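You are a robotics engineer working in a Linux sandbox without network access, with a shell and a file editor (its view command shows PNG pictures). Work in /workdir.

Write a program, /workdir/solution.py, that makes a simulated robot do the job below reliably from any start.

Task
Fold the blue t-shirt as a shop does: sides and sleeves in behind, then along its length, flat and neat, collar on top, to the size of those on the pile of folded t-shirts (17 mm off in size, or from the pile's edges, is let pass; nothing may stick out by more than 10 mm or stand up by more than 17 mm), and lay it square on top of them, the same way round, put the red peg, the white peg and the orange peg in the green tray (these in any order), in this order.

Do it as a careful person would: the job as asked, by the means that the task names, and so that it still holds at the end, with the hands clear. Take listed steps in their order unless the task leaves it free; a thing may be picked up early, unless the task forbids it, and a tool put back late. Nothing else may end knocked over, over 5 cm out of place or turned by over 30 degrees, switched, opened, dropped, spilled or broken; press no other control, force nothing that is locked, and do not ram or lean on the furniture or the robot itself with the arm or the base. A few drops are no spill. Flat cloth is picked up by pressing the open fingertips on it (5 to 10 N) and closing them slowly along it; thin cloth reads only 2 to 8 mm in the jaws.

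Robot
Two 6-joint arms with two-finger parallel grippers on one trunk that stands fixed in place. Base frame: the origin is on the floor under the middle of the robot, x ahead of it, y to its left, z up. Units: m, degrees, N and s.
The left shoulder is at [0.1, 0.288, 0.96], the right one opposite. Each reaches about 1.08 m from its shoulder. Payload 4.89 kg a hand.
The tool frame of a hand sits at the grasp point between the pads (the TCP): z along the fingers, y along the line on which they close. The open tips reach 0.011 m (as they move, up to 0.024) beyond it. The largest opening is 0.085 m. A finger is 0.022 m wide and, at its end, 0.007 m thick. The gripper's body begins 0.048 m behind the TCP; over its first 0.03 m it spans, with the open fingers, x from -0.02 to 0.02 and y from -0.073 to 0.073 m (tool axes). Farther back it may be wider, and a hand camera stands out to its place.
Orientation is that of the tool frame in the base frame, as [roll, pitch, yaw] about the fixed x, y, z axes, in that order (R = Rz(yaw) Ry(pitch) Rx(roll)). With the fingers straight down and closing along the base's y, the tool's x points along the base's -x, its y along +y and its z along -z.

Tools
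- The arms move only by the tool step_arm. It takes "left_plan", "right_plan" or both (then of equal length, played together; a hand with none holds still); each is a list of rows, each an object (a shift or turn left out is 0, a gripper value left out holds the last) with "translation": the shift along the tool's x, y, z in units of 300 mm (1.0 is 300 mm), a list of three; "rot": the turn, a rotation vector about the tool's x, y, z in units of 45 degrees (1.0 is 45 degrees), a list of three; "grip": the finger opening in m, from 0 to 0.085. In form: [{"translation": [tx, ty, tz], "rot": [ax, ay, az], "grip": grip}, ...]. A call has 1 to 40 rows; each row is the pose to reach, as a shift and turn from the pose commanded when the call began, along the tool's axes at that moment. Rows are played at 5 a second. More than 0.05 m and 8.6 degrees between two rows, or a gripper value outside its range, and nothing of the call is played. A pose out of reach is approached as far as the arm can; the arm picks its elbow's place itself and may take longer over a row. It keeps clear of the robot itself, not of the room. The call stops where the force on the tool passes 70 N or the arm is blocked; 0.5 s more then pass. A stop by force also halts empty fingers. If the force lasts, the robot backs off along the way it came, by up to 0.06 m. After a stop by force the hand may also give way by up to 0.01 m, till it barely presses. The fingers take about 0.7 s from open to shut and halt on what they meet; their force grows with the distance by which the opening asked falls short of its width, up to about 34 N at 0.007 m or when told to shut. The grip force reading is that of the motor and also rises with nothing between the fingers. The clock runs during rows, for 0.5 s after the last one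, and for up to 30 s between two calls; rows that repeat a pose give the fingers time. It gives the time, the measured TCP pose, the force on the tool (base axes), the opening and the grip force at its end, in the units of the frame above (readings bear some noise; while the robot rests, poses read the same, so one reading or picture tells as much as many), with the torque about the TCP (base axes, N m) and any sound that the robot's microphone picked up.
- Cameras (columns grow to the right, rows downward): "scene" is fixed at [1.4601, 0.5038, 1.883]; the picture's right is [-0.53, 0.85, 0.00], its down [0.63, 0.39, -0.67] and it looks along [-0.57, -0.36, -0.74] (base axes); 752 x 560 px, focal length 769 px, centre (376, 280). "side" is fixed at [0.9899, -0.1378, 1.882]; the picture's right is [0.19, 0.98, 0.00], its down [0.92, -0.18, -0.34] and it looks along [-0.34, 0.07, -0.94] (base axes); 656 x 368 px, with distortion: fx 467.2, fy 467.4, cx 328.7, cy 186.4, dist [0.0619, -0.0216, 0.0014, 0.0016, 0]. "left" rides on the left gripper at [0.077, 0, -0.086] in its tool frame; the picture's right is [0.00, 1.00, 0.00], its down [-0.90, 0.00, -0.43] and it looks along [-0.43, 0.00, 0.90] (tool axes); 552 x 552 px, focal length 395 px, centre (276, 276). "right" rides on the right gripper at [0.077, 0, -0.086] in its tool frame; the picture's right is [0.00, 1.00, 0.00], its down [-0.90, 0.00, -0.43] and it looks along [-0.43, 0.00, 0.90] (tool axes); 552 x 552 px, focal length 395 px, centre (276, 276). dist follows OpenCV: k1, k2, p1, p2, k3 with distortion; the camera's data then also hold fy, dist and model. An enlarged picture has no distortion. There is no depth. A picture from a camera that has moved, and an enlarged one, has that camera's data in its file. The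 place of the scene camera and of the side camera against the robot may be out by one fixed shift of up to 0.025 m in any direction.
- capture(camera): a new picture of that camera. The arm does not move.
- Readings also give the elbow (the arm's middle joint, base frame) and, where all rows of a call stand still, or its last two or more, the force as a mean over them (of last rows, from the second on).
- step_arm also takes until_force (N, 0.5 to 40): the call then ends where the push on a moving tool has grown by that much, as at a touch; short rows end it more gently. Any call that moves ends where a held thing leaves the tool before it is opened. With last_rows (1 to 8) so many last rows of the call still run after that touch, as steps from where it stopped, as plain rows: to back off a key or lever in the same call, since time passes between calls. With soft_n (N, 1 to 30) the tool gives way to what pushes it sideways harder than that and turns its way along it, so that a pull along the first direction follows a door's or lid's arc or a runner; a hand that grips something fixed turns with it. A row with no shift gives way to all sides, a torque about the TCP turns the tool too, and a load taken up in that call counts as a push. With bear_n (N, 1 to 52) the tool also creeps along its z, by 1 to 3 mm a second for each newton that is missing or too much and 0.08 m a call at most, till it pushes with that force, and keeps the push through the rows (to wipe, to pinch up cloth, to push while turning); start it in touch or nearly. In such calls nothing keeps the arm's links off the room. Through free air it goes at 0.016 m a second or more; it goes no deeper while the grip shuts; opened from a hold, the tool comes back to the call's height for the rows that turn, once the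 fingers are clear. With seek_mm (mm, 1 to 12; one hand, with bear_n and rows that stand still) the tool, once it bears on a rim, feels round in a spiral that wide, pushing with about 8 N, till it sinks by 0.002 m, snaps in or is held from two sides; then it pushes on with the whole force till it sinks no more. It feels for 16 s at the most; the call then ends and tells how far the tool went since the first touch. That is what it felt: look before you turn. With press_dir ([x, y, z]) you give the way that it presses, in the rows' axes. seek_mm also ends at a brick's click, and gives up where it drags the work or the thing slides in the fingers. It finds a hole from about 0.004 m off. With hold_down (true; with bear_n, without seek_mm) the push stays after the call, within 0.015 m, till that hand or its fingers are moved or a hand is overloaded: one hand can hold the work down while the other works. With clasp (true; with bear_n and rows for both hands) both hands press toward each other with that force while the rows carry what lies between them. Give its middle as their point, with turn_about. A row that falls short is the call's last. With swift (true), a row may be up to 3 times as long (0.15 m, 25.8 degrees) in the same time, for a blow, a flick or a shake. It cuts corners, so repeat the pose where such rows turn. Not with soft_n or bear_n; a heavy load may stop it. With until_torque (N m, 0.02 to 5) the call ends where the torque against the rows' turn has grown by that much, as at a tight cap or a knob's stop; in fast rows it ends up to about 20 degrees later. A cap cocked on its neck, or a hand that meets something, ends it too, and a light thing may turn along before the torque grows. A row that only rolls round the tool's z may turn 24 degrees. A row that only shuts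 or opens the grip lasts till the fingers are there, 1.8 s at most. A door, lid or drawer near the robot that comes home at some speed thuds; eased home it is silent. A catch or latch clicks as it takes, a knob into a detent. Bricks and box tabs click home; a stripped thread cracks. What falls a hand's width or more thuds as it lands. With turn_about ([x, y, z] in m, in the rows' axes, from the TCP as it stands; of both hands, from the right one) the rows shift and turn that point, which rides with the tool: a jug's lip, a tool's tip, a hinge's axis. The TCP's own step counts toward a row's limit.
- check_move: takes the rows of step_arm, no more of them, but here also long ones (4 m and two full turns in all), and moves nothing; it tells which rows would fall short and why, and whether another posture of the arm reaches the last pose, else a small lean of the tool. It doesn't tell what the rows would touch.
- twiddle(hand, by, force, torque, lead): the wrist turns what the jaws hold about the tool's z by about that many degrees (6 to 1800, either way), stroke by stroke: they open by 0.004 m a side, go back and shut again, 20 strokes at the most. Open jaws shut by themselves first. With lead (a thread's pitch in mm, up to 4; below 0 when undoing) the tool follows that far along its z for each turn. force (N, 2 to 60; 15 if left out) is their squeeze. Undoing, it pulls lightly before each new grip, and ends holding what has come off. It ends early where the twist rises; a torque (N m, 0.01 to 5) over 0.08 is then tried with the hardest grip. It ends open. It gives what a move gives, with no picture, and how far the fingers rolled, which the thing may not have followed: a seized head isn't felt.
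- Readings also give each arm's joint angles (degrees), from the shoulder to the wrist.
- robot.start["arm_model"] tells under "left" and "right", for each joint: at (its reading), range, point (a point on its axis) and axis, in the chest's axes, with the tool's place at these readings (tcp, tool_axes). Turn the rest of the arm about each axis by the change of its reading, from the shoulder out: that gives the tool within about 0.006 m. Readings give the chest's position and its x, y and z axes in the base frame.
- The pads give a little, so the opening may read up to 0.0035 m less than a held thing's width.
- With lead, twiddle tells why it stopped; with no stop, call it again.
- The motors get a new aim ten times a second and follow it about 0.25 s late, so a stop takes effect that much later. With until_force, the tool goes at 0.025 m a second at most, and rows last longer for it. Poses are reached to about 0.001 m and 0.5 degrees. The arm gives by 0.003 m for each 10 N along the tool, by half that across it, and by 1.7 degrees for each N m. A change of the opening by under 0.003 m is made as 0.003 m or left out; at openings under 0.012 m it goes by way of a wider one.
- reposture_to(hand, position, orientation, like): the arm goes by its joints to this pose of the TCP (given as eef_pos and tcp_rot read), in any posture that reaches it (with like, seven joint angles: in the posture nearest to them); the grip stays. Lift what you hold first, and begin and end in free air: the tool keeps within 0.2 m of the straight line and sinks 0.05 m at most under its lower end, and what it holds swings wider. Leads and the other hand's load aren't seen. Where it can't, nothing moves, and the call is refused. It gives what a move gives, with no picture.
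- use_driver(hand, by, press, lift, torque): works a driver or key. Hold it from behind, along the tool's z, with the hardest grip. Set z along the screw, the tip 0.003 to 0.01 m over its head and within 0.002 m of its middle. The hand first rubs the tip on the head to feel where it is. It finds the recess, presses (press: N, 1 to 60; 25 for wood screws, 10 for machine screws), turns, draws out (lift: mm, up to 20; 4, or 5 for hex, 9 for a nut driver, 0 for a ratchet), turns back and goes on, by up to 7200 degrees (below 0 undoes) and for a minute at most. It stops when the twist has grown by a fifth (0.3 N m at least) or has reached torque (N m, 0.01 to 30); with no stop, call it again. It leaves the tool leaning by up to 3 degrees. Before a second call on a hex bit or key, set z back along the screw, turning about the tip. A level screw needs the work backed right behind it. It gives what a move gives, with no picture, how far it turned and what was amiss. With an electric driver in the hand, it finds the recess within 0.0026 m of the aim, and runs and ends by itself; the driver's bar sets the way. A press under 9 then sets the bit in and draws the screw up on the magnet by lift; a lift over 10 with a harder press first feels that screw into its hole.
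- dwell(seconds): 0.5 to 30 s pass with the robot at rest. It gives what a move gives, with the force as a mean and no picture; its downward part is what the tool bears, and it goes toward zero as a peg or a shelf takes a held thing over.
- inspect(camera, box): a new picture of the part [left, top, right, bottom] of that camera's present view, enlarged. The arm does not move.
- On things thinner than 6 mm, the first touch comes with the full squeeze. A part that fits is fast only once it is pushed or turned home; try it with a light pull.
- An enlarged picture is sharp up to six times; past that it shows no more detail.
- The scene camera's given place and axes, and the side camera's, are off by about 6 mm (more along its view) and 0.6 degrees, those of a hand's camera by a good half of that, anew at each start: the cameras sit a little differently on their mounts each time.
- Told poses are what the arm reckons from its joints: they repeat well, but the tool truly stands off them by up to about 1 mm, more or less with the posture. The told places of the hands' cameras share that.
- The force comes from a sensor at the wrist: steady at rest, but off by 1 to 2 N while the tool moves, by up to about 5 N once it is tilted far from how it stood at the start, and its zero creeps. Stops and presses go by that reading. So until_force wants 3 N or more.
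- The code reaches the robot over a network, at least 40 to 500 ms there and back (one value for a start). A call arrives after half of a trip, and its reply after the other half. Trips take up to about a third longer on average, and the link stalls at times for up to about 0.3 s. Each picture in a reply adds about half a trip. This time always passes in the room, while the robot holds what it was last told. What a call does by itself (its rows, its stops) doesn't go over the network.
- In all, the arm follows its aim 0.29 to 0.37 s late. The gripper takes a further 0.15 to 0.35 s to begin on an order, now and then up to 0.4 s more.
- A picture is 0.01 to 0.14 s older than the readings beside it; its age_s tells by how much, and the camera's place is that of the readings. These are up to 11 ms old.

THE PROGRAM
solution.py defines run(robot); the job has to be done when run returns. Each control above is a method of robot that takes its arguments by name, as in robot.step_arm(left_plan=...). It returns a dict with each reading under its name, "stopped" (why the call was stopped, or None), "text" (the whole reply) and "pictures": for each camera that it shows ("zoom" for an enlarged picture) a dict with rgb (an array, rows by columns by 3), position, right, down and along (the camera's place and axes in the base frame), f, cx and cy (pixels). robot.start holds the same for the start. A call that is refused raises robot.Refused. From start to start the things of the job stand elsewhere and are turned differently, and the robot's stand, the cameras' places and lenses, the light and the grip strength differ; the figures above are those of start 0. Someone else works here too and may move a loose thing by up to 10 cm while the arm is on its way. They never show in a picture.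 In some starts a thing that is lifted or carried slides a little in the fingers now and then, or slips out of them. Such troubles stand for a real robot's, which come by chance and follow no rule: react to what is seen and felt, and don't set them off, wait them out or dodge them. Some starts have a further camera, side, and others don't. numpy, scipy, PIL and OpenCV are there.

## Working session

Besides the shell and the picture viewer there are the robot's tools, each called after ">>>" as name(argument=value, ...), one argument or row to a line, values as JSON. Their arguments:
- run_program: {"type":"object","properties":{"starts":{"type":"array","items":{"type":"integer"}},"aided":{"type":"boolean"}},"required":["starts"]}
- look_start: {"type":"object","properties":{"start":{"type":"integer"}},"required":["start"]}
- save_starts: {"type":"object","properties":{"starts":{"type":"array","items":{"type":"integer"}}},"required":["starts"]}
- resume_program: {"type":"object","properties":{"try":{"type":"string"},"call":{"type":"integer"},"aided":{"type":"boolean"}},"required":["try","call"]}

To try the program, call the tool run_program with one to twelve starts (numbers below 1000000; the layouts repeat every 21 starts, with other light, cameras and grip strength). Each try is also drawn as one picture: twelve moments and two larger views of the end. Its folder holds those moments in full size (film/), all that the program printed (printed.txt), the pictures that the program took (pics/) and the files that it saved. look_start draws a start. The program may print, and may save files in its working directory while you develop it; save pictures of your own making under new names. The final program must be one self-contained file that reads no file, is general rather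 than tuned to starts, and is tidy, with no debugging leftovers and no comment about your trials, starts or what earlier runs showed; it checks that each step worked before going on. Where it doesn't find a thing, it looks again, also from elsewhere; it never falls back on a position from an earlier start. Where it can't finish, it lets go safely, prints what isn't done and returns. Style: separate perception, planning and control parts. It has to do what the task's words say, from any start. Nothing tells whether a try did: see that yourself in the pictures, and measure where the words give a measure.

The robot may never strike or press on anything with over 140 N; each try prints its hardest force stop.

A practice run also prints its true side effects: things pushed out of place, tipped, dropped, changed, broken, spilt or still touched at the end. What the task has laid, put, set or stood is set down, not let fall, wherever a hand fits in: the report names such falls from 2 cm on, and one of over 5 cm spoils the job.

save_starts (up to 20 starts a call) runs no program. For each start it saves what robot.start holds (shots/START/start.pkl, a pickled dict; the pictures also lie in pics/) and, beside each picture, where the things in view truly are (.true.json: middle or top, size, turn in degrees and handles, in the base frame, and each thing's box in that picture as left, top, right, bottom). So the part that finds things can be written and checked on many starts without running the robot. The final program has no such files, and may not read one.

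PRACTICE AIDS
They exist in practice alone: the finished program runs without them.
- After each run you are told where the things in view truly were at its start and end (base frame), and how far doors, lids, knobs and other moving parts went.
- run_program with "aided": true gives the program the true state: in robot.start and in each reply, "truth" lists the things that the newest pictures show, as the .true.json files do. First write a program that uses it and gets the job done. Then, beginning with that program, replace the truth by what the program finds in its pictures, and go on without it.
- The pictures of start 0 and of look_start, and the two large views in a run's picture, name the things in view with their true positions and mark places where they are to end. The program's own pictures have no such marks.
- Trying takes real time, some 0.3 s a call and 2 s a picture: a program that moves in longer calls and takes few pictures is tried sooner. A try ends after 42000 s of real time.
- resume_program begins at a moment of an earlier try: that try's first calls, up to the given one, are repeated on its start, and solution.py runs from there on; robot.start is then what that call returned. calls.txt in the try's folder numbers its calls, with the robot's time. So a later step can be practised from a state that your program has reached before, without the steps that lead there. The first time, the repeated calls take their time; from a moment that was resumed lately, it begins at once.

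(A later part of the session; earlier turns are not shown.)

```bash
cd /workdir; cat src/a_geo.py src/b_see.py
```

```text
"""Folds a t-shirt onto a pile of folded ones and puts three pegs into a tray."""
import contextlib
import heapq
import itertools

import cv2
import numpy as np
from scipy import ndimage, optimize
from scipy.spatial.transform import Rotation


class Trouble(Exception):
    """A step did not work."""


# The last two arise where a picture holds nothing to measure.
FAILURES = (Trouble, ValueError, IndexError)


# ---------------------------------------------------------------------------
# Geometry and arm model
#
# A pose is [x, y, z, yaw, lean_x, lean_y], placed at the ends of the pads.  At
# yaw 0 and no lean the fingers point down and close along y, with the camera
# towards the robot.  The lean is the level direction in which the fingers are
# swung, times the angle.
# ---------------------------------------------------------------------------

HANDS = ("left", "right")
OTHER = {"left": "right", "right": "left"}
SIDE = {"left": 1, "right": -1}
SHOULDER = {hand: np.array([0.06, 0.42 * SIDE[hand], 0.96]) for hand in HANDS}
PAD_END = 0.02
WRIST_OFFSET, WRIST_LINK, TOOL_LENGTH, ARM_LENGTH = 0.134, 0.1, 0.242 + PAD_END, 0.812
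CAMERA_PLACE = np.array([0.077, 0.0, -0.086 - PAD_END])
SIGHT_PITCH = 12
DOWN = np.diag([-1.0, 1.0, -1.0])


def wrap(angle, period=360):
    return (angle + period / 2) % period - period / 2


def unit(angle):
    return np.array([np.cos(np.radians(angle)), np.sin(np.radians(angle))])


def heading(vector):
    return np.degrees(np.arctan2(vector[1], vector[0]))


def norm(vector):
    return float(np.linalg.norm(vector))


def turned(vector):
    """The rotation matrix of a rotation vector in degrees."""
    return cv2.Rodrigues(np.radians(np.asarray(vector, float)))[0]


def angle_between(first, second):
    return np.degrees(np.arccos(np.clip((np.sum(first * second) - 1) / 2, -1, 1)))


def pose(xy, z, yaw, lean=(0, 0)):
    return np.array([xy[0], xy[1], z, yaw, lean[0], lean[1]], float)


def shifted(q, xy=(0, 0), z=0.0):
    return q + pose(xy, z, 0)


def at_height(q, z):
    return pose(q, z, q[3], q[4:])


def axes(q):
    return turned([q[5], -q[4], 0]) @ turned([0, 0, q[3]]) @ DOWN


def tcp(q):
    return q[:3] - PAD_END * axes(q)[:, 2]


def pose_from_axes(place, matrix, yaw_near):
    fingers = matrix[:, 2]
    lean = np.degrees(np.arccos(np.clip(-fingers[2], -1, 1))) * unit(heading(fingers))
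    upright = turned([-lean[1], lean[0], 0]) @ matrix @ DOWN
    return pose(place, place[2], yaw_near + wrap(heading(upright[:, 0]) - yaw_near), lean)


def outward(hand, point):
    return heading(np.asarray(point[:2]) - SHOULDER[hand][:2])


def reachable(hand, q, margin=0.0):
    matrix = axes(q)
    wrist = q[:3] - TOOL_LENGTH * matrix[:, 2] - SHOULDER[hand]
    offset = -SIDE[hand] * WRIST_OFFSET
    pan = np.arctan2(wrist[1], wrist[0]) - np.arcsin(np.clip(offset / norm(wrist[:2]), -1, 1))
    normal = np.array([-np.sin(pan), np.cos(pan), 0])
    link = np.cross(matrix[:, 2], normal)
    bend = norm(link)
    link /= bend
    roll = np.degrees(np.arctan2(matrix[:, 1] @ link, -matrix[:, 0] @ link))
    stretch = norm(wrist - WRIST_LINK * link - offset * normal)
    return 0.25 < stretch < ARM_LENGTH - margin and abs(roll) < 172 and bend > 0.34


def within_reach(hand, q):
    """The pose, leant outward as far as the arm needs to get there, or else drawn in."""
    away = unit(outward(hand, q))
    needed = 70 * away - q[4:]

    def eased(share):
        return q + pose(-0.2 * max(share - 1, 0) * away, 0, 0, min(share, 1) * needed)

    if reachable(hand, q):
        return q
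    low, high = 0.0, next((share for share in np.arange(0.1, 2, 0.1) if reachable(hand, eased(share))), 0.0)
    for _ in range(5):
        middle = (low + high) / 2
        low, high = (low, middle) if reachable(hand, eased(middle)) else (middle, high)
    return eased(high)


def tip_length(opening):
    """How far the fingertips reach beyond the TCP."""
    return np.interp(opening, [0, 0.012, 0.025, 0.04, 0.055, 0.07, 0.085],
                     [0.0237, 0.0242, 0.0237, 0.0223, 0.0198, 0.0159, 0.0108])


def tips_at(xy, z, yaw, lean=(0, 0), opening=0.0):
    """The pose with the middle of the fingertips over xy and their lowest edge at z."""
    q = pose(xy, z, yaw, lean)
    matrix = axes(q)
    q[:3] -= (tip_length(opening) - PAD_END) * matrix[:, 2]
    q[2] += 0.011 * abs(matrix[2, 0]) + (opening / 2 + 0.007) * abs(matrix[2, 1])
    return q


def look_pose(hand, target, distance, yaw):
    """The pose from which the camera sees the target clear of the fingers, as steeply as the arm allows."""
    away = unit(outward(hand, target))
    for angle in range(0, 60, 2):
        swing = turned(angle * np.array([away[1], -away[0], 0]))
        matrix = swing @ axes(pose((0, 0), 0, yaw, -SIGHT_PITCH * unit(yaw)))
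        place = np.asarray(target) + distance * swing[:, 2] - matrix @ CAMERA_PLACE
        q = pose_from_axes(place, matrix, yaw)
        if reachable(hand, q, 0.01):
            break
    return q


# ---------------------------------------------------------------------------
# Perception: pictures and outlines
# ---------------------------------------------------------------------------

WOOD_TINT = np.array([0.22, -0.65])


class View:
    """A hand camera's picture with its place in the base frame."""

    def __init__(self, picture, gains=1.0):
        self.rgb = np.clip(picture["rgb"] * gains, 0, 255).astype(np.uint8)
        self.place = np.array(picture["position"])
        self.axes = np.array([picture["right"], picture["down"], picture["along"]])
        self.focal = picture["f"]
        self.centre = np.array([picture["cx"], picture["cy"]])

    def project(self, points):
        local = (np.asarray(points) - self.place) @ self.axes.T
        return self.centre + self.focal * local[..., :2] / np.maximum(local[..., 2:], 1e-6)

    def pixels(self):
        return np.dstack(np.indices(self.rgb.shape[:2])[::-1])

    def rays(self, pixels):
        flat = (np.asarray(pixels, float) - self.centre) / self.focal
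        return np.concatenate([flat, np.ones_like(flat[..., :1])], -1) @ self.axes

    def on_plane(self, pixels, z):
        rays = self.rays(pixels)
        return (self.place + rays * (z - self.place[2]) / rays[..., 2:])[..., :2]

    def clear(self):
        """The pixels that the open fingers leave free."""
        across, down = np.moveaxis((self.pixels() - self.centre) / self.focal, -1, 0)
        return ~((np.abs(across) > 0.3) & (down > 0.12)) & (down < 0.66)


class Plan:
    """Views redrawn from above on a level plane; rows run along x, columns along y."""

    def __init__(self, views, centre, z, half=0.36, step=0.002):
        self.z, self.step = z, step
        self.corner = np.asarray(centre[:2]) - half
        shape = tuple((2 * np.ones(2) * half / step).astype(int))
        self.xy = self.corner + step * np.moveaxis(np.indices(shape), 0, -1)
        self.rgb, nearest = np.zeros(shape + (3,), np.uint8), np.full(shape, np.inf)
        for view in views:
            pixels = view.project(np.dstack([self.xy, np.full(shape, z)])).clip(-9, 9999).astype(np.float32)
            seen = cv2.remap(view.clear().astype(np.uint8), pixels, None, cv2.INTER_NEAREST) > 0
            distance = np.where(seen, np.linalg.norm(self.xy - view.place[:2], axis=-1), np.inf)
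            better = distance < nearest
            self.rgb[better] = cv2.remap(view.rgb, pixels, None, cv2.INTER_LINEAR,
                                         borderMode=cv2.BORDER_REPLICATE)[better]
            nearest[better] = distance[better]
        self.seen = np.isfinite(nearest)

    def sample(self, layer, points):
        cells = (np.asarray(points) - self.corner) / self.step
        return ndimage.map_coordinates(layer.astype(np.float32), np.moveaxis(cells, -1, 0), order=1, mode="nearest")

    def distance(self, mask):
        """Signed distance from the mask's outline, positive outside."""
        outside, inside = ndimage.distance_transform_edt(~mask), ndimage.distance_transform_edt(mask)
        return self.step * np.where(mask, 0.5 - inside, outside - 0.5)

    def area(self, mask):
        return mask.sum() * self.step ** 2

    def tidied(self, mask, operation, radius):
        width = 2 * max(1, round(radius / self.step)) + 1
        disc = cv2.getStructuringElement(cv2.MORPH_ELLIPSE, (width, width))
        return cv2.morphologyEx(mask.astype(np.uint8), operation, disc) > 0


def channels(rgb):
    return np.moveaxis(cv2.GaussianBlur(rgb, (0, 0), 0.7).astype(np.float32), -1, 0)


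def tints(rgb):
    """Redness and blueness against green, measured from those of wood, and the brightness; all logarithms."""
    red, green, blue = np.log(channels(rgb) + 2)
    return red - green - WOOD_TINT[0], blue - green - WOOD_TINT[1], green


def white_balance(pictures):
    """The gains that give the table top its usual tint in the pictures of one camera."""
    samples = np.vstack([np.dstack(tints(picture["rgb"])[:2])[::4, ::4].reshape(-1, 2) for picture in pictures])
    cast = np.zeros(2)
    for width in (0.2, 0.15, 0.12, 0.1, 0.08, 0.08, 0.08):
        weights = np.exp(-np.sum(((samples - cast) / width) ** 2, axis=1)) + 1e-12
        cast = weights @ samples / weights.sum()
    return np.exp([-cast[0], 0, -cast[1]])


def largest(mask):
    labels, count = ndimage.label(mask)
    if count == 0:
        return mask
    return labels == 1 + np.argmax(np.bincount(labels.ravel())[1:])


def is_blue(rgb):
    red, green, blue = channels(rgb)
    return (blue > 1.25 * red + 4) & (blue > 1.03 * green + 2)


def colour_mask(plan, colour):
    """Orange is told from wood by its hue, which a sheen does not change."""
    redness, blueness, light = tints(plan.rgb)
    wood = plan.seen & (np.hypot(redness, blueness) < 0.15)
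    light = light - np.median(light[wood] if wood.any() else light)
    red, green, blue = channels(plan.rgb)
    hue, strong = (green - blue) / np.maximum(red - blue, 1), red - blue > 0.4 * red + 4
    clipped = red > 0.96 * red.max()
    return plan.seen & {
        "wood": (np.abs(redness) < 0.15) & (redness + blueness < 0.14) & (blueness > -0.4) & (light > -1.2),
        "red": (redness > 0.55) & (blueness > -0.3),
        "orange": strong & (hue > 0.23) & (hue < np.where(clipped, 0.6, 0.48)) & (light > -1),
        "green": (redness < -0.3) & (blueness < 0.5),
        "white": (blueness > 0.3) & (np.abs(redness + 0.18) < 0.2) & (light > -0.1)}[colour]


class Frame:
    """Axes on the table: an origin, the heading of `down`, and the side to which `across` points."""

    def __init__(self, origin, angle, side=1):
        self.origin, self.angle, self.side = np.asarray(origin[:2], float), angle, side
        self.down, self.across = unit(angle), side * unit(angle + 90)

    def place(self, points):
        return self.origin + np.asarray(points) @ np.array([self.across, self.down])

    def local(self, points):
        return (np.asarray(points) - self.origin) @ np.array([self.across, self.down]).T


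class Box(Frame):
    """A rectangle lying level: its middle, the heading of its length, and [width, length]."""

    def __init__(self, centre, angle, size):
        super().__init__(centre, angle)
        self.size = np.asarray(size, float)

    @classmethod
    def around(cls, points):
        centre, size, angle = cv2.minAreaRect(np.float32(points) * 1000)
        angle += 90 * (size[1] > size[0])
        return cls(np.array(centre) / 1000, wrap(angle, 180), np.sort(size) / 1000)

    def moved(self, centre, angle=None):
        return Box(centre, self.angle if angle is None else angle, self.size)

    def corners(self):
        return self.place(np.array([[1, -1], [1, 1], [-1, 1], [-1, -1]]) * self.size / 2)

    def gap(self, points):
        """How far points lie outside; negative inside."""
        beyond = np.abs(self.local(points)) - self.size / 2
        return np.linalg.norm(np.maximum(beyond, 0), axis=-1) + np.minimum(beyond.max(-1), 0)

    def low(self):
        return self.corners().min(0)

    def high(self):
        return self.corners().max(0)


def outline(corners, side=1, spacing=0.006):
    """Points along a line of corners, with their outward normals; side -1 mirrors them."""
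    points, normals = [], []
    for start, end in zip(np.array(corners[:-1]), np.array(corners[1:])):
        count = max(1, round(norm(end - start) / spacing))
        along = (end - start) / norm(end - start)
        points += [start + (end - start) * (k + 0.5) / count for k in range(count)]
        normals += [(along[1], -along[0])] * count
    return np.hstack([points, normals]) * [side, 1, side, 1]


def mirrored(half):
    return np.vstack([outline(half), outline(half, -1)])


def match_outline(plan, layer, model, side, angles, margin):
    """The frame in which the layer is most raised just inside the model outline, and by how much."""
    nearest_seen = ndimage.distance_transform_edt(~plan.seen, return_distances=False, return_indices=True)
    coarse = cv2.GaussianBlur(layer.astype(np.float32)[tuple(nearest_seen)], (0, 0), margin / 2 / plan.step)[::2, ::2]
    step, middle = 2 * plan.step, model[:, :2].mean(0)
    radius = int((np.linalg.norm(model[:, :2] - middle, axis=1).max() + margin) / step) + 2
    best = (None, -np.inf)
    for angle in angles:
        frame = Frame((0, 0), angle, side)
        kernel = np.zeros((2 * radius + 1,) * 2, np.float32)
        for sign in (1, -1):
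            cells = frame.place(model[:, :2] - middle - sign * margin * model[:, 2:]) / step
            np.add.at(kernel, tuple(np.round(cells).astype(int).T + radius), sign / len(model))
        score = cv2.filter2D(coarse, -1, kernel, borderType=cv2.BORDER_REPLICATE)
        cell = np.array(np.unravel_index(np.argmax(score), score.shape))
        if score.max() > best[1]:
            best = (Frame(plan.corner + step * cell - frame.place(middle), angle, side), score.max())
    return best


def fit_outline(plan, mask, model, side, angles):
    """The frame in which the model outline best follows the mask's, and the share of it that does."""
    frame, distance = match_outline(plan, mask, model, side, angles, 0.008)[0], plan.distance(mask)

    def adjusted(change):
        return Frame(frame.origin + change[:2], frame.angle + 300 * change[2], frame.side)

    def misses(change):
        return plan.sample(distance, adjusted(change - 1).place(model[:, :2]))

    change = optimize.least_squares(misses, np.ones(3), loss="cauchy", f_scale=0.004, x_scale=0.01, diff_step=5e-4).x
    return adjusted(change - 1), float(np.mean(np.abs(misses(change)) < 0.008))


# ---------------------------------------------------------------------------
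# Perception: the table and the rigid things on it
# ---------------------------------------------------------------------------

PEG_SIZE, PEG_HEIGHT = (0.019, 0.096), 0.016
TRAY_SIZE, TRAY_HEIGHT = (0.11, 0.15), 0.035
PILE_SIZE, PILE_HEIGHT = (0.189, 0.229), 0.042
BASKET_SIZE, BASKET_HEIGHT = (0.24, 0.29), 0.07


def find_table(plan):
    """The table top, whose edges run along x and y."""
    wood = colour_mask(plan, "wood") - 0.35 * plan.seen - 0.05
    spans = [slice(None), slice(None)]
    for axis in (1, 0, 1, 0):
        sums = np.r_[0, np.cumsum(np.moveaxis(wood, axis, 0)[:, spans[1 - axis]].sum(1))]
        end = np.argmax(sums - np.minimum.accumulate(sums))
        spans[axis] = slice(np.argmin(sums[:end + 1]), end)
    low, high = (plan.corner + plan.step * (np.array([getattr(span, end) for span in spans]) - 0.5)
                 for end in ("start", "stop"))
    return Box((low + high) / 2, 90, high - low)


def find_patch(plan, mask):
    """The middle of the mask's largest patch, or None if it is no more than a speck."""
    mask = largest(plan.tidied(plan.tidied(mask, cv2.MORPH_OPEN, 0.004), cv2.MORPH_CLOSE, 0.02))
    return plan.xy[mask].mean(0) if plan.area(mask) > 0.006 else None


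def find_box(plan, mask, size, slack):
    """The patch of the mask that is nearest to a rectangle of that size, and how far off it is in slacks."""
    labels, _ = ndimage.label(ndimage.binary_fill_holes(mask))
    best = (None, 1.0)
    for label in 1 + np.flatnonzero(np.bincount(labels.ravel())[1:] * plan.step ** 2 > 0.3 * np.prod(size)):
        box = Box.around(plan.xy[labels == label])
        miss = norm((box.size - size) / slack)
        if miss < best[1]:
            best = (box, miss)
    return best


def find_tray(plan, allowed):
    return find_box(plan, plan.tidied(colour_mask(plan, "green") & allowed, cv2.MORPH_CLOSE, 0.005), TRAY_SIZE, 0.04)


def find_peg(plan, allowed, colour):
    mask = plan.tidied(colour_mask(plan, colour) & allowed, cv2.MORPH_CLOSE, 0.004)
    return find_box(plan, plan.tidied(mask, cv2.MORPH_OPEN, 0.002), PEG_SIZE, np.array([0.016, 0.03]))


def find_pile(plan, allowed, angles=range(0, 360, 4)):
    """The bare pile; the box's `down` points away from the collar."""
    mask = ndimage.binary_fill_holes(largest(plan.tidied(colour_mask(plan, "red") & allowed, cv2.MORPH_CLOSE, 0.004)))
    if plan.area(mask) < 0.4 * np.prod(PILE_SIZE):
        return None, 1.0
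    half = [(0, 0.013), (0.052, 0), (0.089, 0.016), (0.089, 0.216), (0, 0.216)]
    frame, share = fit_outline(plan, mask, mirrored(half), 1, angles)
    box = Box(frame.place([0, 0.103]), frame.angle % 360, PILE_SIZE)
    return (box if share > 0.6 else None), 1 - share


def find_stack(plan, allowed, angle):
    """The pile with the blue t-shirt on it, turned about that way."""
    mask = plan.tidied((colour_mask(plan, "red") | is_blue(plan.rgb)) & allowed, cv2.MORPH_CLOSE, 0.004)
    mask = largest(plan.tidied(ndimage.binary_fill_holes(mask), cv2.MORPH_OPEN, 0.012))
    if plan.area(mask) < 0.5 * np.prod(PILE_SIZE):
        return None, 1.0
    box = Box.around(plan.xy[mask])
    miss = norm(box.size - PILE_SIZE) / 0.09
    return (Box(box.origin, angle + wrap(box.angle - angle, 90), PILE_SIZE) if miss < 1 else None), miss


def find_basket(plan, allowed):
    """The basket, which is redder and rougher than the table."""
    redness, _, light = tints(plan.rgb)
    blur = 0.003 / plan.step
    roughness = ndimage.gaussian_filter(np.abs(light - ndimage.gaussian_filter(light, blur)), blur)
    wicker = (np.clip(redness, 0, 0.15) + np.clip(3 * roughness, 0, 0.15)) * allowed
    width, length = BASKET_SIZE
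    half = [(0, 0), (width / 2 - 0.015, 0), (width / 2, 0.015), (width / 2, length - 0.015),
            (width / 2 - 0.015, length), (0, length)]
    frame, contrast = match_outline(plan, wicker, mirrored(half), 1, range(-90, 90, 2), 0.006)
    return (Box(frame.place([0, length / 2]), frame.angle, BASKET_SIZE) if contrast > 0.07 else None), 1 - contrast


# ---------------------------------------------------------------------------
# Perception: the t-shirt
# ---------------------------------------------------------------------------

class Cut:
    """The outline of one half of the t-shirt as (across, down) from the middle of its top."""
    NECK = np.array([0.0, 0.015])
    COLLAR = np.array([0.055, 0.0])
    SHOULDER = np.array([0.132, 0.045])
    CUFF_TOP = np.array([0.245, 0.115])
    CUFF_LOW = np.array([0.19, 0.195])
    ARMPIT = np.array([0.155, 0.178])
    HEM = np.array([0.155, 0.42])
    HEM_MIDDLE = np.array([0.0, 0.42])
    HALF = [NECK, COLLAR, SHOULDER, CUFF_TOP, CUFF_LOW, ARMPIT, HEM, HEM_MIDDLE]


SPREAD = np.vstack([outline(Cut.HALF), outline(Cut.HALF[:2] + [(0.09, 0.02)], -1),
                    outline([(0.09, Cut.HEM[1]), Cut.HEM_MIDDLE], -1)])
BOTTOM = outline([(Cut.HEM[0], 0.33), Cut.HEM, (-0.12, Cut.HEM[1])])


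class Cloth:
    """The t-shirt as it lies in a plan."""

    def __init__(self, plan, allowed):
        self.plan, self.frame, self.model = plan, None, None
        self.blue = plan.tidied(is_blue(plan.rgb) & plan.seen & allowed, cv2.MORPH_OPEN, 0.002)
        self.mask = ndimage.binary_fill_holes(largest(self.blue))
        self.points = plan.xy[self.mask]
        self.whole = not (ndimage.binary_dilation(self.mask, iterations=3) & ~ndimage.binary_erosion(plan.seen)).any()

    def fit(self, model):
        """Fits the frame to a model of the far side; gives the share of the outline that the cloth follows."""
        fits = [fit_outline(self.plan, self.mask, model, side, angles_near(-90 * side, 69)) for side in (1, -1)]
        self.model, (self.frame, share) = model, max(fits, key=lambda fit: fit[1])
        log('   fit', self.frame.origin, round(self.frame.angle, 1), self.frame.side, round(share, 2))  #dev
        return share

    def fit_folded(self, angle):
        """Fits the frame, a box, to the folded t-shirt, which lies about that way."""
        box = Box.around(self.points)
        box.angle, half = angle + wrap(box.angle - angle, 90), box.size[1] / 2
        for _ in range(2):
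            self.frame = frame = box.moved(box.origin)
            downs = np.linspace(0.04 - half, half - 0.02, 7)
            sides = np.array([self.side(sign, downs) for sign in (1, -1)])
            top = np.mean([self.edge([across, 0], [0, -1], 0.02)[1] for across in (0.055, -0.055)])
            bottom = np.mean([self.edge([across, 0], [0, 1])[1] for across in (0.068, -0.068)])
            slope, half = np.polyfit(downs, sides.mean(0), 1)[0], (bottom - top) / 2
            first, second = np.median(sides, axis=1)
            box = Box(frame.place([(first + second) / 2, top + half]), frame.angle + np.degrees(slope),
                      [first - second, 2 * half])
        self.frame = box
        log('   folded', box.origin, round(box.angle, 1), box.size, 'out', round(self.overhang(), 4), 'sides', sides[0], sides[1])  #dev

    def overhang(self):
        """How far the cloth sticks out of the fitted box; the collar's points get a little more room."""
        box = self.frame
        return Box(box.place([0, -0.002]), box.angle, box.size + [0, 0.004]).gap(self.points).max()

    def uncovered(self):
        """How far the red t-shirt underneath shows beyond the fitted box."""
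        red = self.plan.tidied(colour_mask(self.plan, "red") | self.mask, cv2.MORPH_CLOSE, 0.003)
        red = largest(self.plan.tidied(red, cv2.MORPH_OPEN, 0.012)) & ~self.mask
        return self.frame.gap(self.plan.xy[red]).max(initial=0)

    def tip(self, direction):
        """The end of the cloth that reaches farthest that way, and the heading from it into the cloth."""
        reach = self.points @ direction
        distance = np.linalg.norm(self.points - self.points[np.argmax(reach)], axis=1)
        end = self.points[(reach > reach.max() - 0.004) & (distance < 0.015)].mean(0)
        near = self.points[np.linalg.norm(self.points - end, axis=1) < 0.035]
        return end, heading(near.mean(0) - end)

    def edge(self, through, direction, width=0.012):
        """Where a line leaves the cloth; all in the fitted frame."""
        direction = np.asarray(direction) / norm(direction)
        local = self.frame.local(self.points) - through
        band = local[np.abs(local @ [direction[1], -direction[0]]) < width] @ direction
        if len(band) < 20:
            raise Trouble("the t-shirt does not lie as expected")
        return through + direction * (np.sort(band)[-int(width / self.plan.step)] + self.plan.step / 2)

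    def side(self, sign, downs):
        """How far across the cloth's edge lies on that side, at each distance down."""
        return np.array([self.edge([0, down], [sign, 0])[0] for down in downs])

    def hem_corner(self):
        hem = self.edge([0.11, 0.3], [0, 1])[1]
        return np.array([self.side(1, [hem - 0.025])[0], hem])

    def corner_near(self, point, radius):
        """The sharpest corner of the cloth near a point, the way from it into the cloth, and its angle."""
        rim = self.plan.xy[self.mask & ~ndimage.binary_erosion(self.mask)]
        rim = rim[np.linalg.norm(rim - point, axis=1) < radius]
        if len(rim) == 0:
            return point, 0.0, 360.0
        around = np.linalg.norm(self.points - rim[:, None], axis=-1) < 0.035
        best = np.argmin(around.sum(1))
        share = self.plan.area(around[best]) / (np.pi * 0.035 ** 2)
        return rim[best], heading(self.points[around[best]].mean(0) - rim[best]), 360 * share

    def far_side(self):
        """The places at which to hold the far side: its shoulder and its hem corner; None if no side lies free.

        The frame is fitted to the whole side, or else to its bottom.
        """
        inner = self.plan.xy[self.plan.tidied(self.mask, cv2.MORPH_ERODE, 0.008)]
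        for model, least in ((SPREAD, 0.62), (BOTTOM, 0.92)):
            if self.fit(model) > least:
                distances = np.linalg.norm(inner - self.frame.place(Cut.SHOULDER + [-0.004, 0.014]), axis=1)
                shoulder = inner[np.argmin(distances)]
                corner, inward, angle = self.corner_near(self.frame.place(Cut.HEM), 0.12)
                log('   side', round(distances.min(), 3), round(angle), round(norm(corner - shoulder), 3))  #dev
                if distances.min() < 0.035 and angle < 130 and 0.3 < norm(corner - shoulder) < 0.41:
                    return [shoulder, corner + 0.016 * unit(inward)]
        return None

    def collar_side(self):
        return -1 if self.frame.down[1] > 0 else 1

    def is_open(self):
        """Whether the fitted side lies whole and away from the robot, with its hem corner in place."""
        covered = self.plan.sample(self.mask, [self.frame.place(Cut.HEM - 0.018)])[0] > 0.5
        return (self.model is SPREAD and self.frame.across[0] > 0.8 and covered
                and norm(self.hem_corner() - Cut.HEM) < 0.03)

    def print_points(self):
        inner = self.plan.tidied(self.mask, cv2.MORPH_ERODE, 0.01)
        light = self.plan.rgb.max(-1)
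        printed = inner & ~self.blue & (light > 0.7 * np.median(light[self.mask]))
        return self.plan.xy[self.plan.tidied(printed, cv2.MORPH_OPEN, 0.002)]

    def shows_print(self):
        return len(self.print_points()) * self.plan.step ** 2 > 0.0005

    def middle_line(self):
        """How far across the middle of the print lies, which tells how much of the back shows at the far side."""
        across = self.frame.local(self.print_points())[:, 0]
        return np.clip(np.mean(np.percentile(across, [1, 99])), -0.02, 0.02)


def angles_near(angle, spread=30):
    return np.arange(angle - spread, angle + spread + 1, 3)


def hanging_mask(view):
    """The t-shirt in a view from the side, where shade and light from the table may turn it grey."""
    red, green, blue = channels(cv2.GaussianBlur(view.rgb, (0, 0), 1.2))
    grey = (green < 0.5 * np.percentile(green, 75)) & (blue + 3 > 0.8 * np.maximum(red, green))
    sure = ndimage.binary_opening(is_blue(view.rgb) & view.clear(), iterations=2)
    likely = ndimage.binary_opening((sure | grey) & view.clear(), iterations=3)
    seed = sure & largest(likely & ndimage.binary_dilation(sure, iterations=12))
    return ndimage.binary_fill_holes(ndimage.binary_dilation(seed, iterations=90, mask=likely))


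def lowest_point(views):
    """The lowest tip of the hanging t-shirt and the level way from it into the cloth above; None if it is not seen.

    The lowest plane through both cameras that touches the cloth does so at the same point in both pictures.
    """
    masks = [hanging_mask(view) for view in views]
    if min(mask.sum() for mask in masks) < 500:
        return None
    base = views[1].place - views[0].place
    ahead = np.cross(base, [0, 0, 1])
    up = np.cross(ahead, base)
    sights = []
    for view, mask in zip(views, masks):
        rays = view.rays(view.pixels()[mask])
        sights.append(rays[np.argsort(rays @ up / np.abs(rays @ ahead))[:12]].mean(0))
    depths = np.linalg.lstsq(np.stack([sights[0], -sights[1]], 1), base, rcond=None)[0]
    first, second = (view.place + depth * sight for view, depth, sight in zip(views, depths, sights))
    if norm(first - second) > 0.012 or not 0.12 < depths.min() <= depths.max() < 0.55:
        return None
    tip, span = (first + second) / 2, np.arange(-0.04, 0.041, 0.002)
    offsets = np.stack(np.meshgrid(span, span, [0.02]), -1).reshape(-1, 3)
    offsets = offsets[np.linalg.norm(offsets, axis=1) < 0.045]
    for view, mask in zip(views, masks):
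        offsets = offsets[ndimage.map_coordinates(mask, view.project(tip + offsets).T[::-1], order=0)]
    return tip, offsets[:, :2].sum(0) / max(len(offsets), 1)


def relief(views, box, z):
    """Places inside a box, and how high the cloth lies there above z, by matching its grain in two views."""
    heights, costs = np.arange(-0.005, 0.06, 0.001), []
    for height in heights:
        grains = []
        for view in views:
            plan = Plan([view], box.origin, z + height, 0.15, 0.001)
            light = np.log(plan.rgb.sum(-1, dtype=np.float32) + 10)
            grain = cv2.GaussianBlur(light, (0, 0), 0.8) - cv2.GaussianBlur(light, (0, 0), 4)
            grains.append(grain / np.sqrt(cv2.GaussianBlur(grain ** 2, (0, 0), 5) + 1e-5))
        costs.append(cv2.GaussianBlur((grains[0] - grains[1]) ** 2, (0, 0), 5)[::3, ::3])
    places = plan.xy[::3, ::3]
    inside = box.gap(places) < -0.012
    return places[inside], ndimage.median_filter(heights[np.argmin(costs, 0)], 5)[inside]
```

```bash
cd /workdir; cat src/c_plan.py src/d_arm.py
```

```text
# ---------------------------------------------------------------------------
# Planning
# ---------------------------------------------------------------------------

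OPEN = 0.085
PUSH_STEP, PUSH_TURN, PUSH_LEAD = 0.02, 7.5, 0.018
SPLAY = 24


def nearer_hand(xy):
    return "left" if xy[1] > 0 else "right"


def rest_pose(hand):
    return pose([0.48, 0.55 * SIDE[hand]], 1.05, 20 * SIDE[hand])


def level_pose(hand, xy, z, yaw, opening, least=0, spare=0):
    """Both fingertips on one level, leaning along the yaw as little as the reach allows; None if out of reach.

    The lean is less where it brings the camera down, unless there is room to spare under it.
    """
    sign = np.sign(least) or np.sign(unit(yaw) @ unit(outward(hand, xy)))
    for tilt in range(abs(least), (27 if sign > 0 else 37) + spare, 2):
        q = tips_at(xy, z, yaw, sign * tilt * unit(yaw), opening)
        if reachable(hand, q, 0.004) and reachable(hand, shifted(q, z=0.03), 0.001):
            return q
    return None


def pinch_pose(hand, xy, z, closing, yaw_near, opening, least=0, spare=0):
    """The pose that closes along a heading, or as nearly so as the reach allows."""
    for off in sorted(range(-90, 90, 5), key=abs):
        q = level_pose(hand, xy, z, yaw_near + wrap(closing + off - 90 - yaw_near, 180), opening, least, spare)
        if q is not None:
            if off: log('   pinch off', hand, off, xy, least)  #dev
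            return q
    raise Trouble("a part of the t-shirt lies out of reach")


def hang_pose(hand, point, lean=None):
    """A hand that points away from its shoulder, the flatter the higher it is."""
    away = outward(hand, point)
    return pose(point, point[2], away, (lean or np.interp(point[2], [0.9, 1.35], [30, 70])) * unit(away))


def side_look_pose(hand, target, turn):
    """A view of a hanging tip from a little above."""
    away = outward(hand, target) - SIDE[hand] * turn
    q = pose((0, 0), 0, away, 56 * unit(away))
    q[:3] = target - np.r_[0.3 * unit(away), -0.075] - axes(q) @ CAMERA_PLACE
    return q


def catch_pose(hand, tip, inward, misses):
    """Nearly level fingers round a hanging tip, pointing along the cloth if it spreads to one side.

    After each miss they come from another side and a little higher.
    """
    away = outward(hand, tip)
    turn = np.clip(SIDE[hand] * wrap(away - heading(inward)) if norm(inward) > 0.012 else 0, -15, 50)
    away -= SIDE[hand] * ((turn + 15 + 33 * misses) % 80 - 15)
    q = pose(tip[:2] + inward * min(1, 0.008 / (norm(inward) + 1e-6)), tip[2] + 0.018 + 0.007 * misses, away,
             70 * unit(away))
    q[:3] += 0.016 * axes(q)[:, 2]
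    return q


def pair(x, y, z, half, lean, edgewise):
    """Both hands side by side, holding a sheet that hangs across the robot; edgewise, their pads lie in it."""
    poses = {}
    for hand in HANDS:
        across = y + SIDE[hand] * half
        farthest = SHOULDER[hand][0] + np.sqrt(1.06 ** 2 - (across - SHOULDER[hand][1]) ** 2)
        point = np.array([min(x, farthest), across, z])
        poses[hand] = pose(point, z, 90 * SIDE[hand], (lean, 0)) if edgewise else hang_pose(hand, point, lean)
    return poses


def arc(start, end, z, yaw, lean):
    """Poses that turn a flap over from the start pose to a point, ending at that height, yaw and lean."""
    way = end - start[:2]
    return [pose(start[:2] + way * (1 - unit(180 * share)[0]) / 2,
                 start[2] + (z - start[2]) * share + 0.45 * norm(way) * unit(180 * share)[1],
                 start[3] + (yaw - start[3]) * share, start[4:] + (lean - start[4:]) * share ** 1.5)
            for share in (0.11, 0.28, 0.5, 0.72, 0.86, 1)]


def in_line(ways, far):
    """The ways of two hands, one behind the other, with the near one leaning clear of the far one's camera."""
    outer = [within_reach(far, q) for q in ways[far]]
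    inner = [np.r_[q[:4], max(q[4], other[4] + SPLAY), q[5]] for q, other in zip(ways[OTHER[far]], outer)]
    return {far: outer, OTHER[far]: inner}


def swing(top, bottom, holder, goal, angle):
    """Ways that tilt the line between an upper and a lower hand by an angle while its middle goes to the goal."""
    half, ways = norm(top - bottom) / 2 - 0.02, {hand: [] for hand in HANDS}
    for share in (0.25, 0.5, 0.75, 1):
        middle = (top + bottom) / 2 * (1 - share) + share * np.array(goal)
        up, sideways = half * unit(share * angle)
        ways[holder].append(hang_pose(holder, middle + [0, SIDE[holder] * sideways, up]))
        ways[OTHER[holder]].append(hang_pose(OTHER[holder], middle - [0, SIDE[holder] * sideways, up]))
    return ways


def through(*stations):
    return {hand: [station[hand] for station in stations] for hand in stations[0]}


def by_side(points):
    return dict(zip(HANDS, sorted(points, key=lambda point: -point[1])))


def grasp_poses(hand, boxes, z, opening):
    """Poses that hold a rod across its middle at each box, all with the same lean; None if out of reach."""
    yaws = [outward(hand, box.origin) + wrap(box.angle - outward(hand, box.origin), 180) for box in boxes]
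    for lean in (0, 12, 24):
        poses = [tips_at(box.origin, z, yaw, lean * unit(yaw), opening) for box, yaw in zip(boxes, yaws)]
        if all(reachable(hand, q, 0.004) and reachable(hand, shifted(q, z=0.07), 0.004) for q in poses):
            return poses
    return None


def blended(boxes, spacing=0.04):
    """Boxes at short steps along a route of boxes."""
    route = [boxes[0]]
    for goal in boxes[1:]:
        start = route[-1]
        way, turn = goal.origin - start.origin, wrap(goal.angle - start.angle)
        count = int(max(norm(way) / spacing, abs(turn) / 10)) + 1
        route += [start.moved(start.origin + way * k / count, start.angle + turn * k / count)
                  for k in range(1, count + 1)]
    return route


def drag_poses(hand, boxes, z):
    """Poses of open fingertips that ride on the middle of a box along its route; None if out of reach."""
    route = blended(boxes)
    start = outward(hand, route[0].origin) - (route[-1].angle + route[0].angle) / 2
    for offset in (0, 20, -20, 40, -40, 60, -60):
        poses = [level_pose(hand, box.origin, z, start + offset + box.angle, OPEN) for box in route]
        if all(q is not None for q in poses):
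            return poses
    return None


def rim_poses(hand, boxes, z):
    """Poses that hold a box by its left wall along its route, all with the same lean; None if out of reach."""
    for lean in range(10, 50, 3):
        poses = [tips_at(box.place([box.size[0] / 2 - 0.005, -0.095]), z, box.angle, lean * unit(box.angle))
                 for box in blended(boxes)]
        if all(reachable(hand, q, 0.004) and reachable(hand, shifted(q, z=0.05)) for q in poses):
            return poses
    return None


def clearance(box, obstacles):
    """The least gap between a box and the obstacles, up to 0.05 m."""
    near = [other for other in obstacles if norm(other.origin - box.origin) < (norm(other.size) + norm(box.size)) / 2 + 0.05]
    return min([0.05] + [min(other.gap(box.corners()).min(), box.gap(other.corners()).min()) for other in near])


def low_way(start, goal, lane, things):
    """Poses that carry a peg just above what lies in its way; they go round tall things by a lane along y."""
    def traced(corners):
        way = [q for first, last in zip(corners[:-1], corners[1:])
               for q in np.linspace(first, last, 3 + int(norm(last[:2] - first[:2]) / 0.02))]
        heights = [max([height for box, height in things if clearance(Box(q, q[3], (0.09, 0.1)), [box]) < 0.012],
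                       default=0) for q in way]
        return way, np.maximum(ndimage.maximum_filter1d(heights, 3), 0.002)

    detour = [start] + [np.r_[lane, q[1], goal[2:]] for q in (start, goal)] + [goal]
    way, heights = min(traced([start, goal]), traced(detour), key=lambda trace: np.sum(trace[1] > TRAY_HEIGHT))
    return [at_height(q, start[2] + height + 0.008) for q, height in zip(way, heights)]


def crowding(peg, things):
    """How far across a peg has to be slid for the open hand to fit in beside it."""
    for (box, height), sign in itertools.product(things, (1, -1)):
        room = 0.07 if height > TRAY_HEIGHT else 0.03
        for across in np.arange(0.012, room, 0.003) if box.gap(peg.origin) > 0 else ():
            if box.gap(peg.place([[sign * across, 0.015], [sign * across, -0.015]])).min() < 0:
                return sign * (across - room - 0.012)
    return 0.0


def push_pose(box, way, obstacles, z, lead=0.0):
    """Open fingertips that lean on the trailing face of a box; None if they do not fit in or the hand does not reach.

    A way of pushing is a hand, the direction from the box's own heading, and 180 if the hand faces backwards.
    """
    hand, direction, flip = way
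    ahead = box.angle + direction
    place = box.origin - (box.size[int(direction % 180 == 0)] / 2 + 0.011 + lead) * unit(ahead)
    if clearance(Box(place, ahead, (0.1, 0.022)), obstacles) > 0.006:
        away = outward(hand, place)
        yaw, aside = away + wrap(ahead + flip - away), np.sign(wrap(away - ahead)) * unit(ahead + 90)
        for tilt, lean in itertools.product((0, 5, 10, 15), (10, 18, 26) if abs(wrap(away - ahead)) < 85 else (8,)):
            q = tips_at(place, z, yaw, lean * unit(ahead) + tilt * aside, OPEN)
            if reachable(hand, q, 0.003):
                return q
    return None


def plan_push(start, home, slack, obstacles, top, z):
    """The first of the fewest pushes that bring a box home: its way and its route; None if there are none.

    This is a best-first search in short straight and bent steps. A long push ends early, for another look.
    """
    margin, order = min(0.018, clearance(start, obstacles), clearance(home, obstacles)) - 0.002, itertools.count()
    queue, seen = [(0.0, next(order), 0.0, [(None, start)], False)], set()
    while queue and len(seen) < 8000:
        _, _, cost, steps, finished = heapq.heappop(queue)
        way, box = steps[-1]
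        if finished:
            route = [box for _, box in itertools.takewhile(lambda step: step[0] == steps[1][0], steps[1:])]
            return steps[1][0], route[:-8] if len(route) > 16 else route
        cell = (way, *np.round(box.origin / 0.012), round(box.angle / PUSH_TURN))
        if cell in seen:
            continue
        seen.add(cell)
        if way:
            q = push_pose(box, way, obstacles, z)
            if q is None or clearance(box, obstacles) < margin or top.gap(box.origin) > -0.09:
                continue
            cost += 0.003 * abs(q[4:] @ unit(q[3] + 90)) + max(box.origin[0] - home.origin[0], 0)
            off, askew = box.origin - home.origin, abs(wrap(box.angle - home.angle))
            if norm(off) < slack and askew < 600 * slack:
                heapq.heappush(queue, (cost + 8 * norm(off) + 0.008 * askew, next(order), cost, steps, True))
        for direction in (0, 90, 180, 270):
            hand = nearer_hand(box.origin)
            other = (hand, direction, 180 * int(abs(wrap(box.angle + direction - outward(hand, box.origin))) > 120))
            if way and way[1] == direction:
                other = way
            elif push_pose(box, other, obstacles, z, PUSH_LEAD) is None:
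                continue
            for turn in (0, PUSH_TURN, -PUSH_TURN):
                after = box.moved(box.origin + PUSH_STEP * unit(box.angle + direction + turn / 2), box.angle + turn)
                spent = cost + PUSH_STEP * (1.15 if turn else 1) + 0.15 * (other != way)
                left = max(norm(after.origin - home.origin), PUSH_STEP * abs(wrap(after.angle - home.angle)) / PUSH_TURN)
                heapq.heappush(queue, (spent + 1.6 * left, next(order), spent, steps + [(other, after)], False))
    return None


def parking_spot(peg, lane, zone, obstacles, tray, top):
    """A place for a peg at the table's near edge, outside the zone and rather not beyond the tray."""
    spots = [Box([lane, y], 0, PEG_SIZE) for y in np.arange(top.low()[1] + 0.04, top.high()[1] - 0.035, 0.005)]

    def cost(spot):
        y = spot.origin[1]
        intrusion = max(0.03 - clearance(spot, obstacles), 0) + 0.2 * max(min(y - zone[0], zone[1] - y) + 0.04, 0)
        return 500 * intrusion + (y < tray.origin[1]) + abs(y - peg.origin[1]) + 0.3 * abs(y - tray.origin[1])

    return min(spots, key=cost)


# ---------------------------------------------------------------------------
# Control
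# ---------------------------------------------------------------------------

CREEP, SLOW, STEADY, QUICK = (0.005, 2), (0.02, 5), (0.045, 8), (0.09, 20)
ARM_GIVE = 0.0003


class Arms:
    """Both arms with their cameras, moved through waypoints; a pace is the most metres and degrees in a row."""

    def __init__(self, robot):
        self.robot, self.reply = robot, robot.start
        self.q = {hand: self.measured(hand, outward(hand, robot.start[hand + "_eef_pos"])) for hand in HANDS}
        self.gains = dict.fromkeys(HANDS, 1.0)
        self.asked = dict.fromkeys(HANDS, OPEN)

    def measured(self, hand, yaw_near):
        matrix = Rotation.from_euler("xyz", self.reply[hand + "_tcp_rot"], degrees=True).as_matrix()
        return pose_from_axes(self.reply[hand + "_eef_pos"] + PAD_END * matrix[:, 2], matrix, yaw_near)

    def opening(self, hand):
        return self.reply[hand + "_gripper_width"]

    def holds(self, hand):
        """Whether the hand was told to close and has something between its fingers."""
        return self.asked[hand] < 0.02 and self.opening(hand) > self.asked[hand] + 0.0011

    def force(self, hand):
        return np.array(self.reply[hand + "_wrist_force"])

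    def picture(self, hand):
        return self.robot.capture(camera=hand)["pictures"][hand]

    def look(self, hand):
        return View(self.picture(hand), self.gains[hand])

    def play(self, tracks, grip=None, **options):
        """Plays one pose a row for each hand; tells whether the rows ran to their end."""
        self.asked.update(grip or {})
        for first in range(0, len(next(iter(tracks.values()))), 40):
            rows = {hand: track[first:first + 40] for hand, track in tracks.items()}
            plans = {hand + "_plan": self.plan(hand, rows[hand], (grip or {}).get(hand)) for hand in rows}
            try:
                self.reply = self.robot.step_arm(**plans, **options)
            except self.robot.Refused as refusal:
                raise Trouble(f"a move was refused: {refusal}") from refusal
            reached = {hand: self.measured(hand, (rows[hand][-1][3] + self.q[hand][3]) / 2) for hand in rows}
            complete = not self.reply["stopped"] and all(
                norm(q[:3] - rows[hand][-1][:3]) < 0.02 and angle_between(axes(q), axes(rows[hand][-1])) < 6
                for hand, q in reached.items())
            for hand, q in reached.items():
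                drifted = norm(q[:3] - rows[hand][-1][:3]) > 0.004 and norm(self.force(hand)) < 7
                self.q[hand] = q if drifted or not complete or "bear_n" in options else np.array(rows[hand][-1])
            if not complete:
                if not self.reply["stopped"]: log('   SHORT', self.reply["text"][:400])  #dev
                return False
        return True

    def plan(self, hand, track, opening):
        start, matrix = tcp(self.q[hand]), axes(self.q[hand])
        return [{"translation": (matrix.T @ (tcp(q) - start) / 0.3).tolist(),
                 "rot": (Rotation.from_matrix(matrix.T @ axes(q)).as_rotvec(degrees=True) / 45).tolist(),
                 **({} if opening is None else {"grip": float(opening)})} for q in track]

    def move(self, ways, pace=QUICK, grip=None, gentle=False, rest=0, **options):
        """Moves each named hand through its waypoints, all in step; tells whether they got there."""
        tracks, cost = {}, 1e-4
        for hand, way in ways.items():
            corners = np.vstack([self.q[hand], way])
            where = np.linspace(0, len(corners) - 1, 10 * len(corners) - 9)
            dense = np.stack([np.interp(where, np.arange(len(corners)), column) for column in corners.T], 1)
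            track = np.array([dense[0]] + [within_reach(hand, q) for q in dense[1:]])
            matrices = [axes(q) for q in track]
            turns = [angle_between(*pair) for pair in zip(matrices[:-1], matrices[1:])]
            steps = np.linalg.norm(np.diff([tcp(q) for q in track], axis=0), axis=1)
            tracks[hand], cost = track, np.maximum(cost, np.maximum(steps / pace[0], np.array(turns) / pace[1]))
        progress = np.r_[0, np.cumsum(cost)]
        count = int(np.ceil(progress[-1] * (1.7 if gentle else 1)))
        share = np.arange(1, count + 1) / count
        if gentle:
            share -= 0.7 * np.sin(2 * np.pi * share) / (2 * np.pi)
        share = np.r_[share, np.ones(rest)] * progress[-1]
        if pace[0] > STEADY[0]:
            options["swift"] = True
        return self.play({hand: np.stack([np.interp(share, progress, column) for column in track.T], 1)
                          for hand, track in tracks.items()}, grip, **options)

    def travel(self, goals, clear, grip=None):
        """Goes to the goals by way of the height `clear` or above; hands close together part sideways."""
        def raised(poses):
            close = len(poses) == 2 and norm(poses["left"][:3] - poses["right"][:3]) < 0.22
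            return {hand: shifted(q, [0, 0.12 * SIDE[hand] * close], max(clear - q[2], 0)) for hand, q in poses.items()}

        if not self.move(through(raised({hand: self.q[hand] for hand in goals}), raised(goals), goals), QUICK, grip):
            raise Trouble(f"an arm was stopped on its way: {self.reply['stopped']}")

    def grip(self, openings):
        for _ in range(2):
            if self.play({hand: [self.q[hand]] for hand in openings}, openings):
                break

    def lower(self, goals, force=10):
        """Goes slowly to the goals; tells whether nothing was in the way."""
        return self.move(goals, SLOW, until_force=force)

    def lift(self, hands, height, grip=None):
        """Raises the hands and takes their poses anew, since pressing leaves them off their aim."""
        self.move({hand: shifted(self.q[hand], z=height) for hand in hands}, STEADY, grip, rest=1)
        self.q.update({hand: self.measured(hand, self.q[hand][3]) for hand in hands})

    def feel_height(self, hand, depth):
        """Lowers the hand till it touches; gives the height of its pose at the first touch."""
        free = self.force(hand)[2]
        if self.move({hand: shifted(self.q[hand], z=-depth)}, (0.003, 2), until_force=4):
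            raise Trouble("no surface was felt")
        return self.measured(hand, 0)[2] + 0.3 * ARM_GIVE * (self.force(hand)[2] - free)
```

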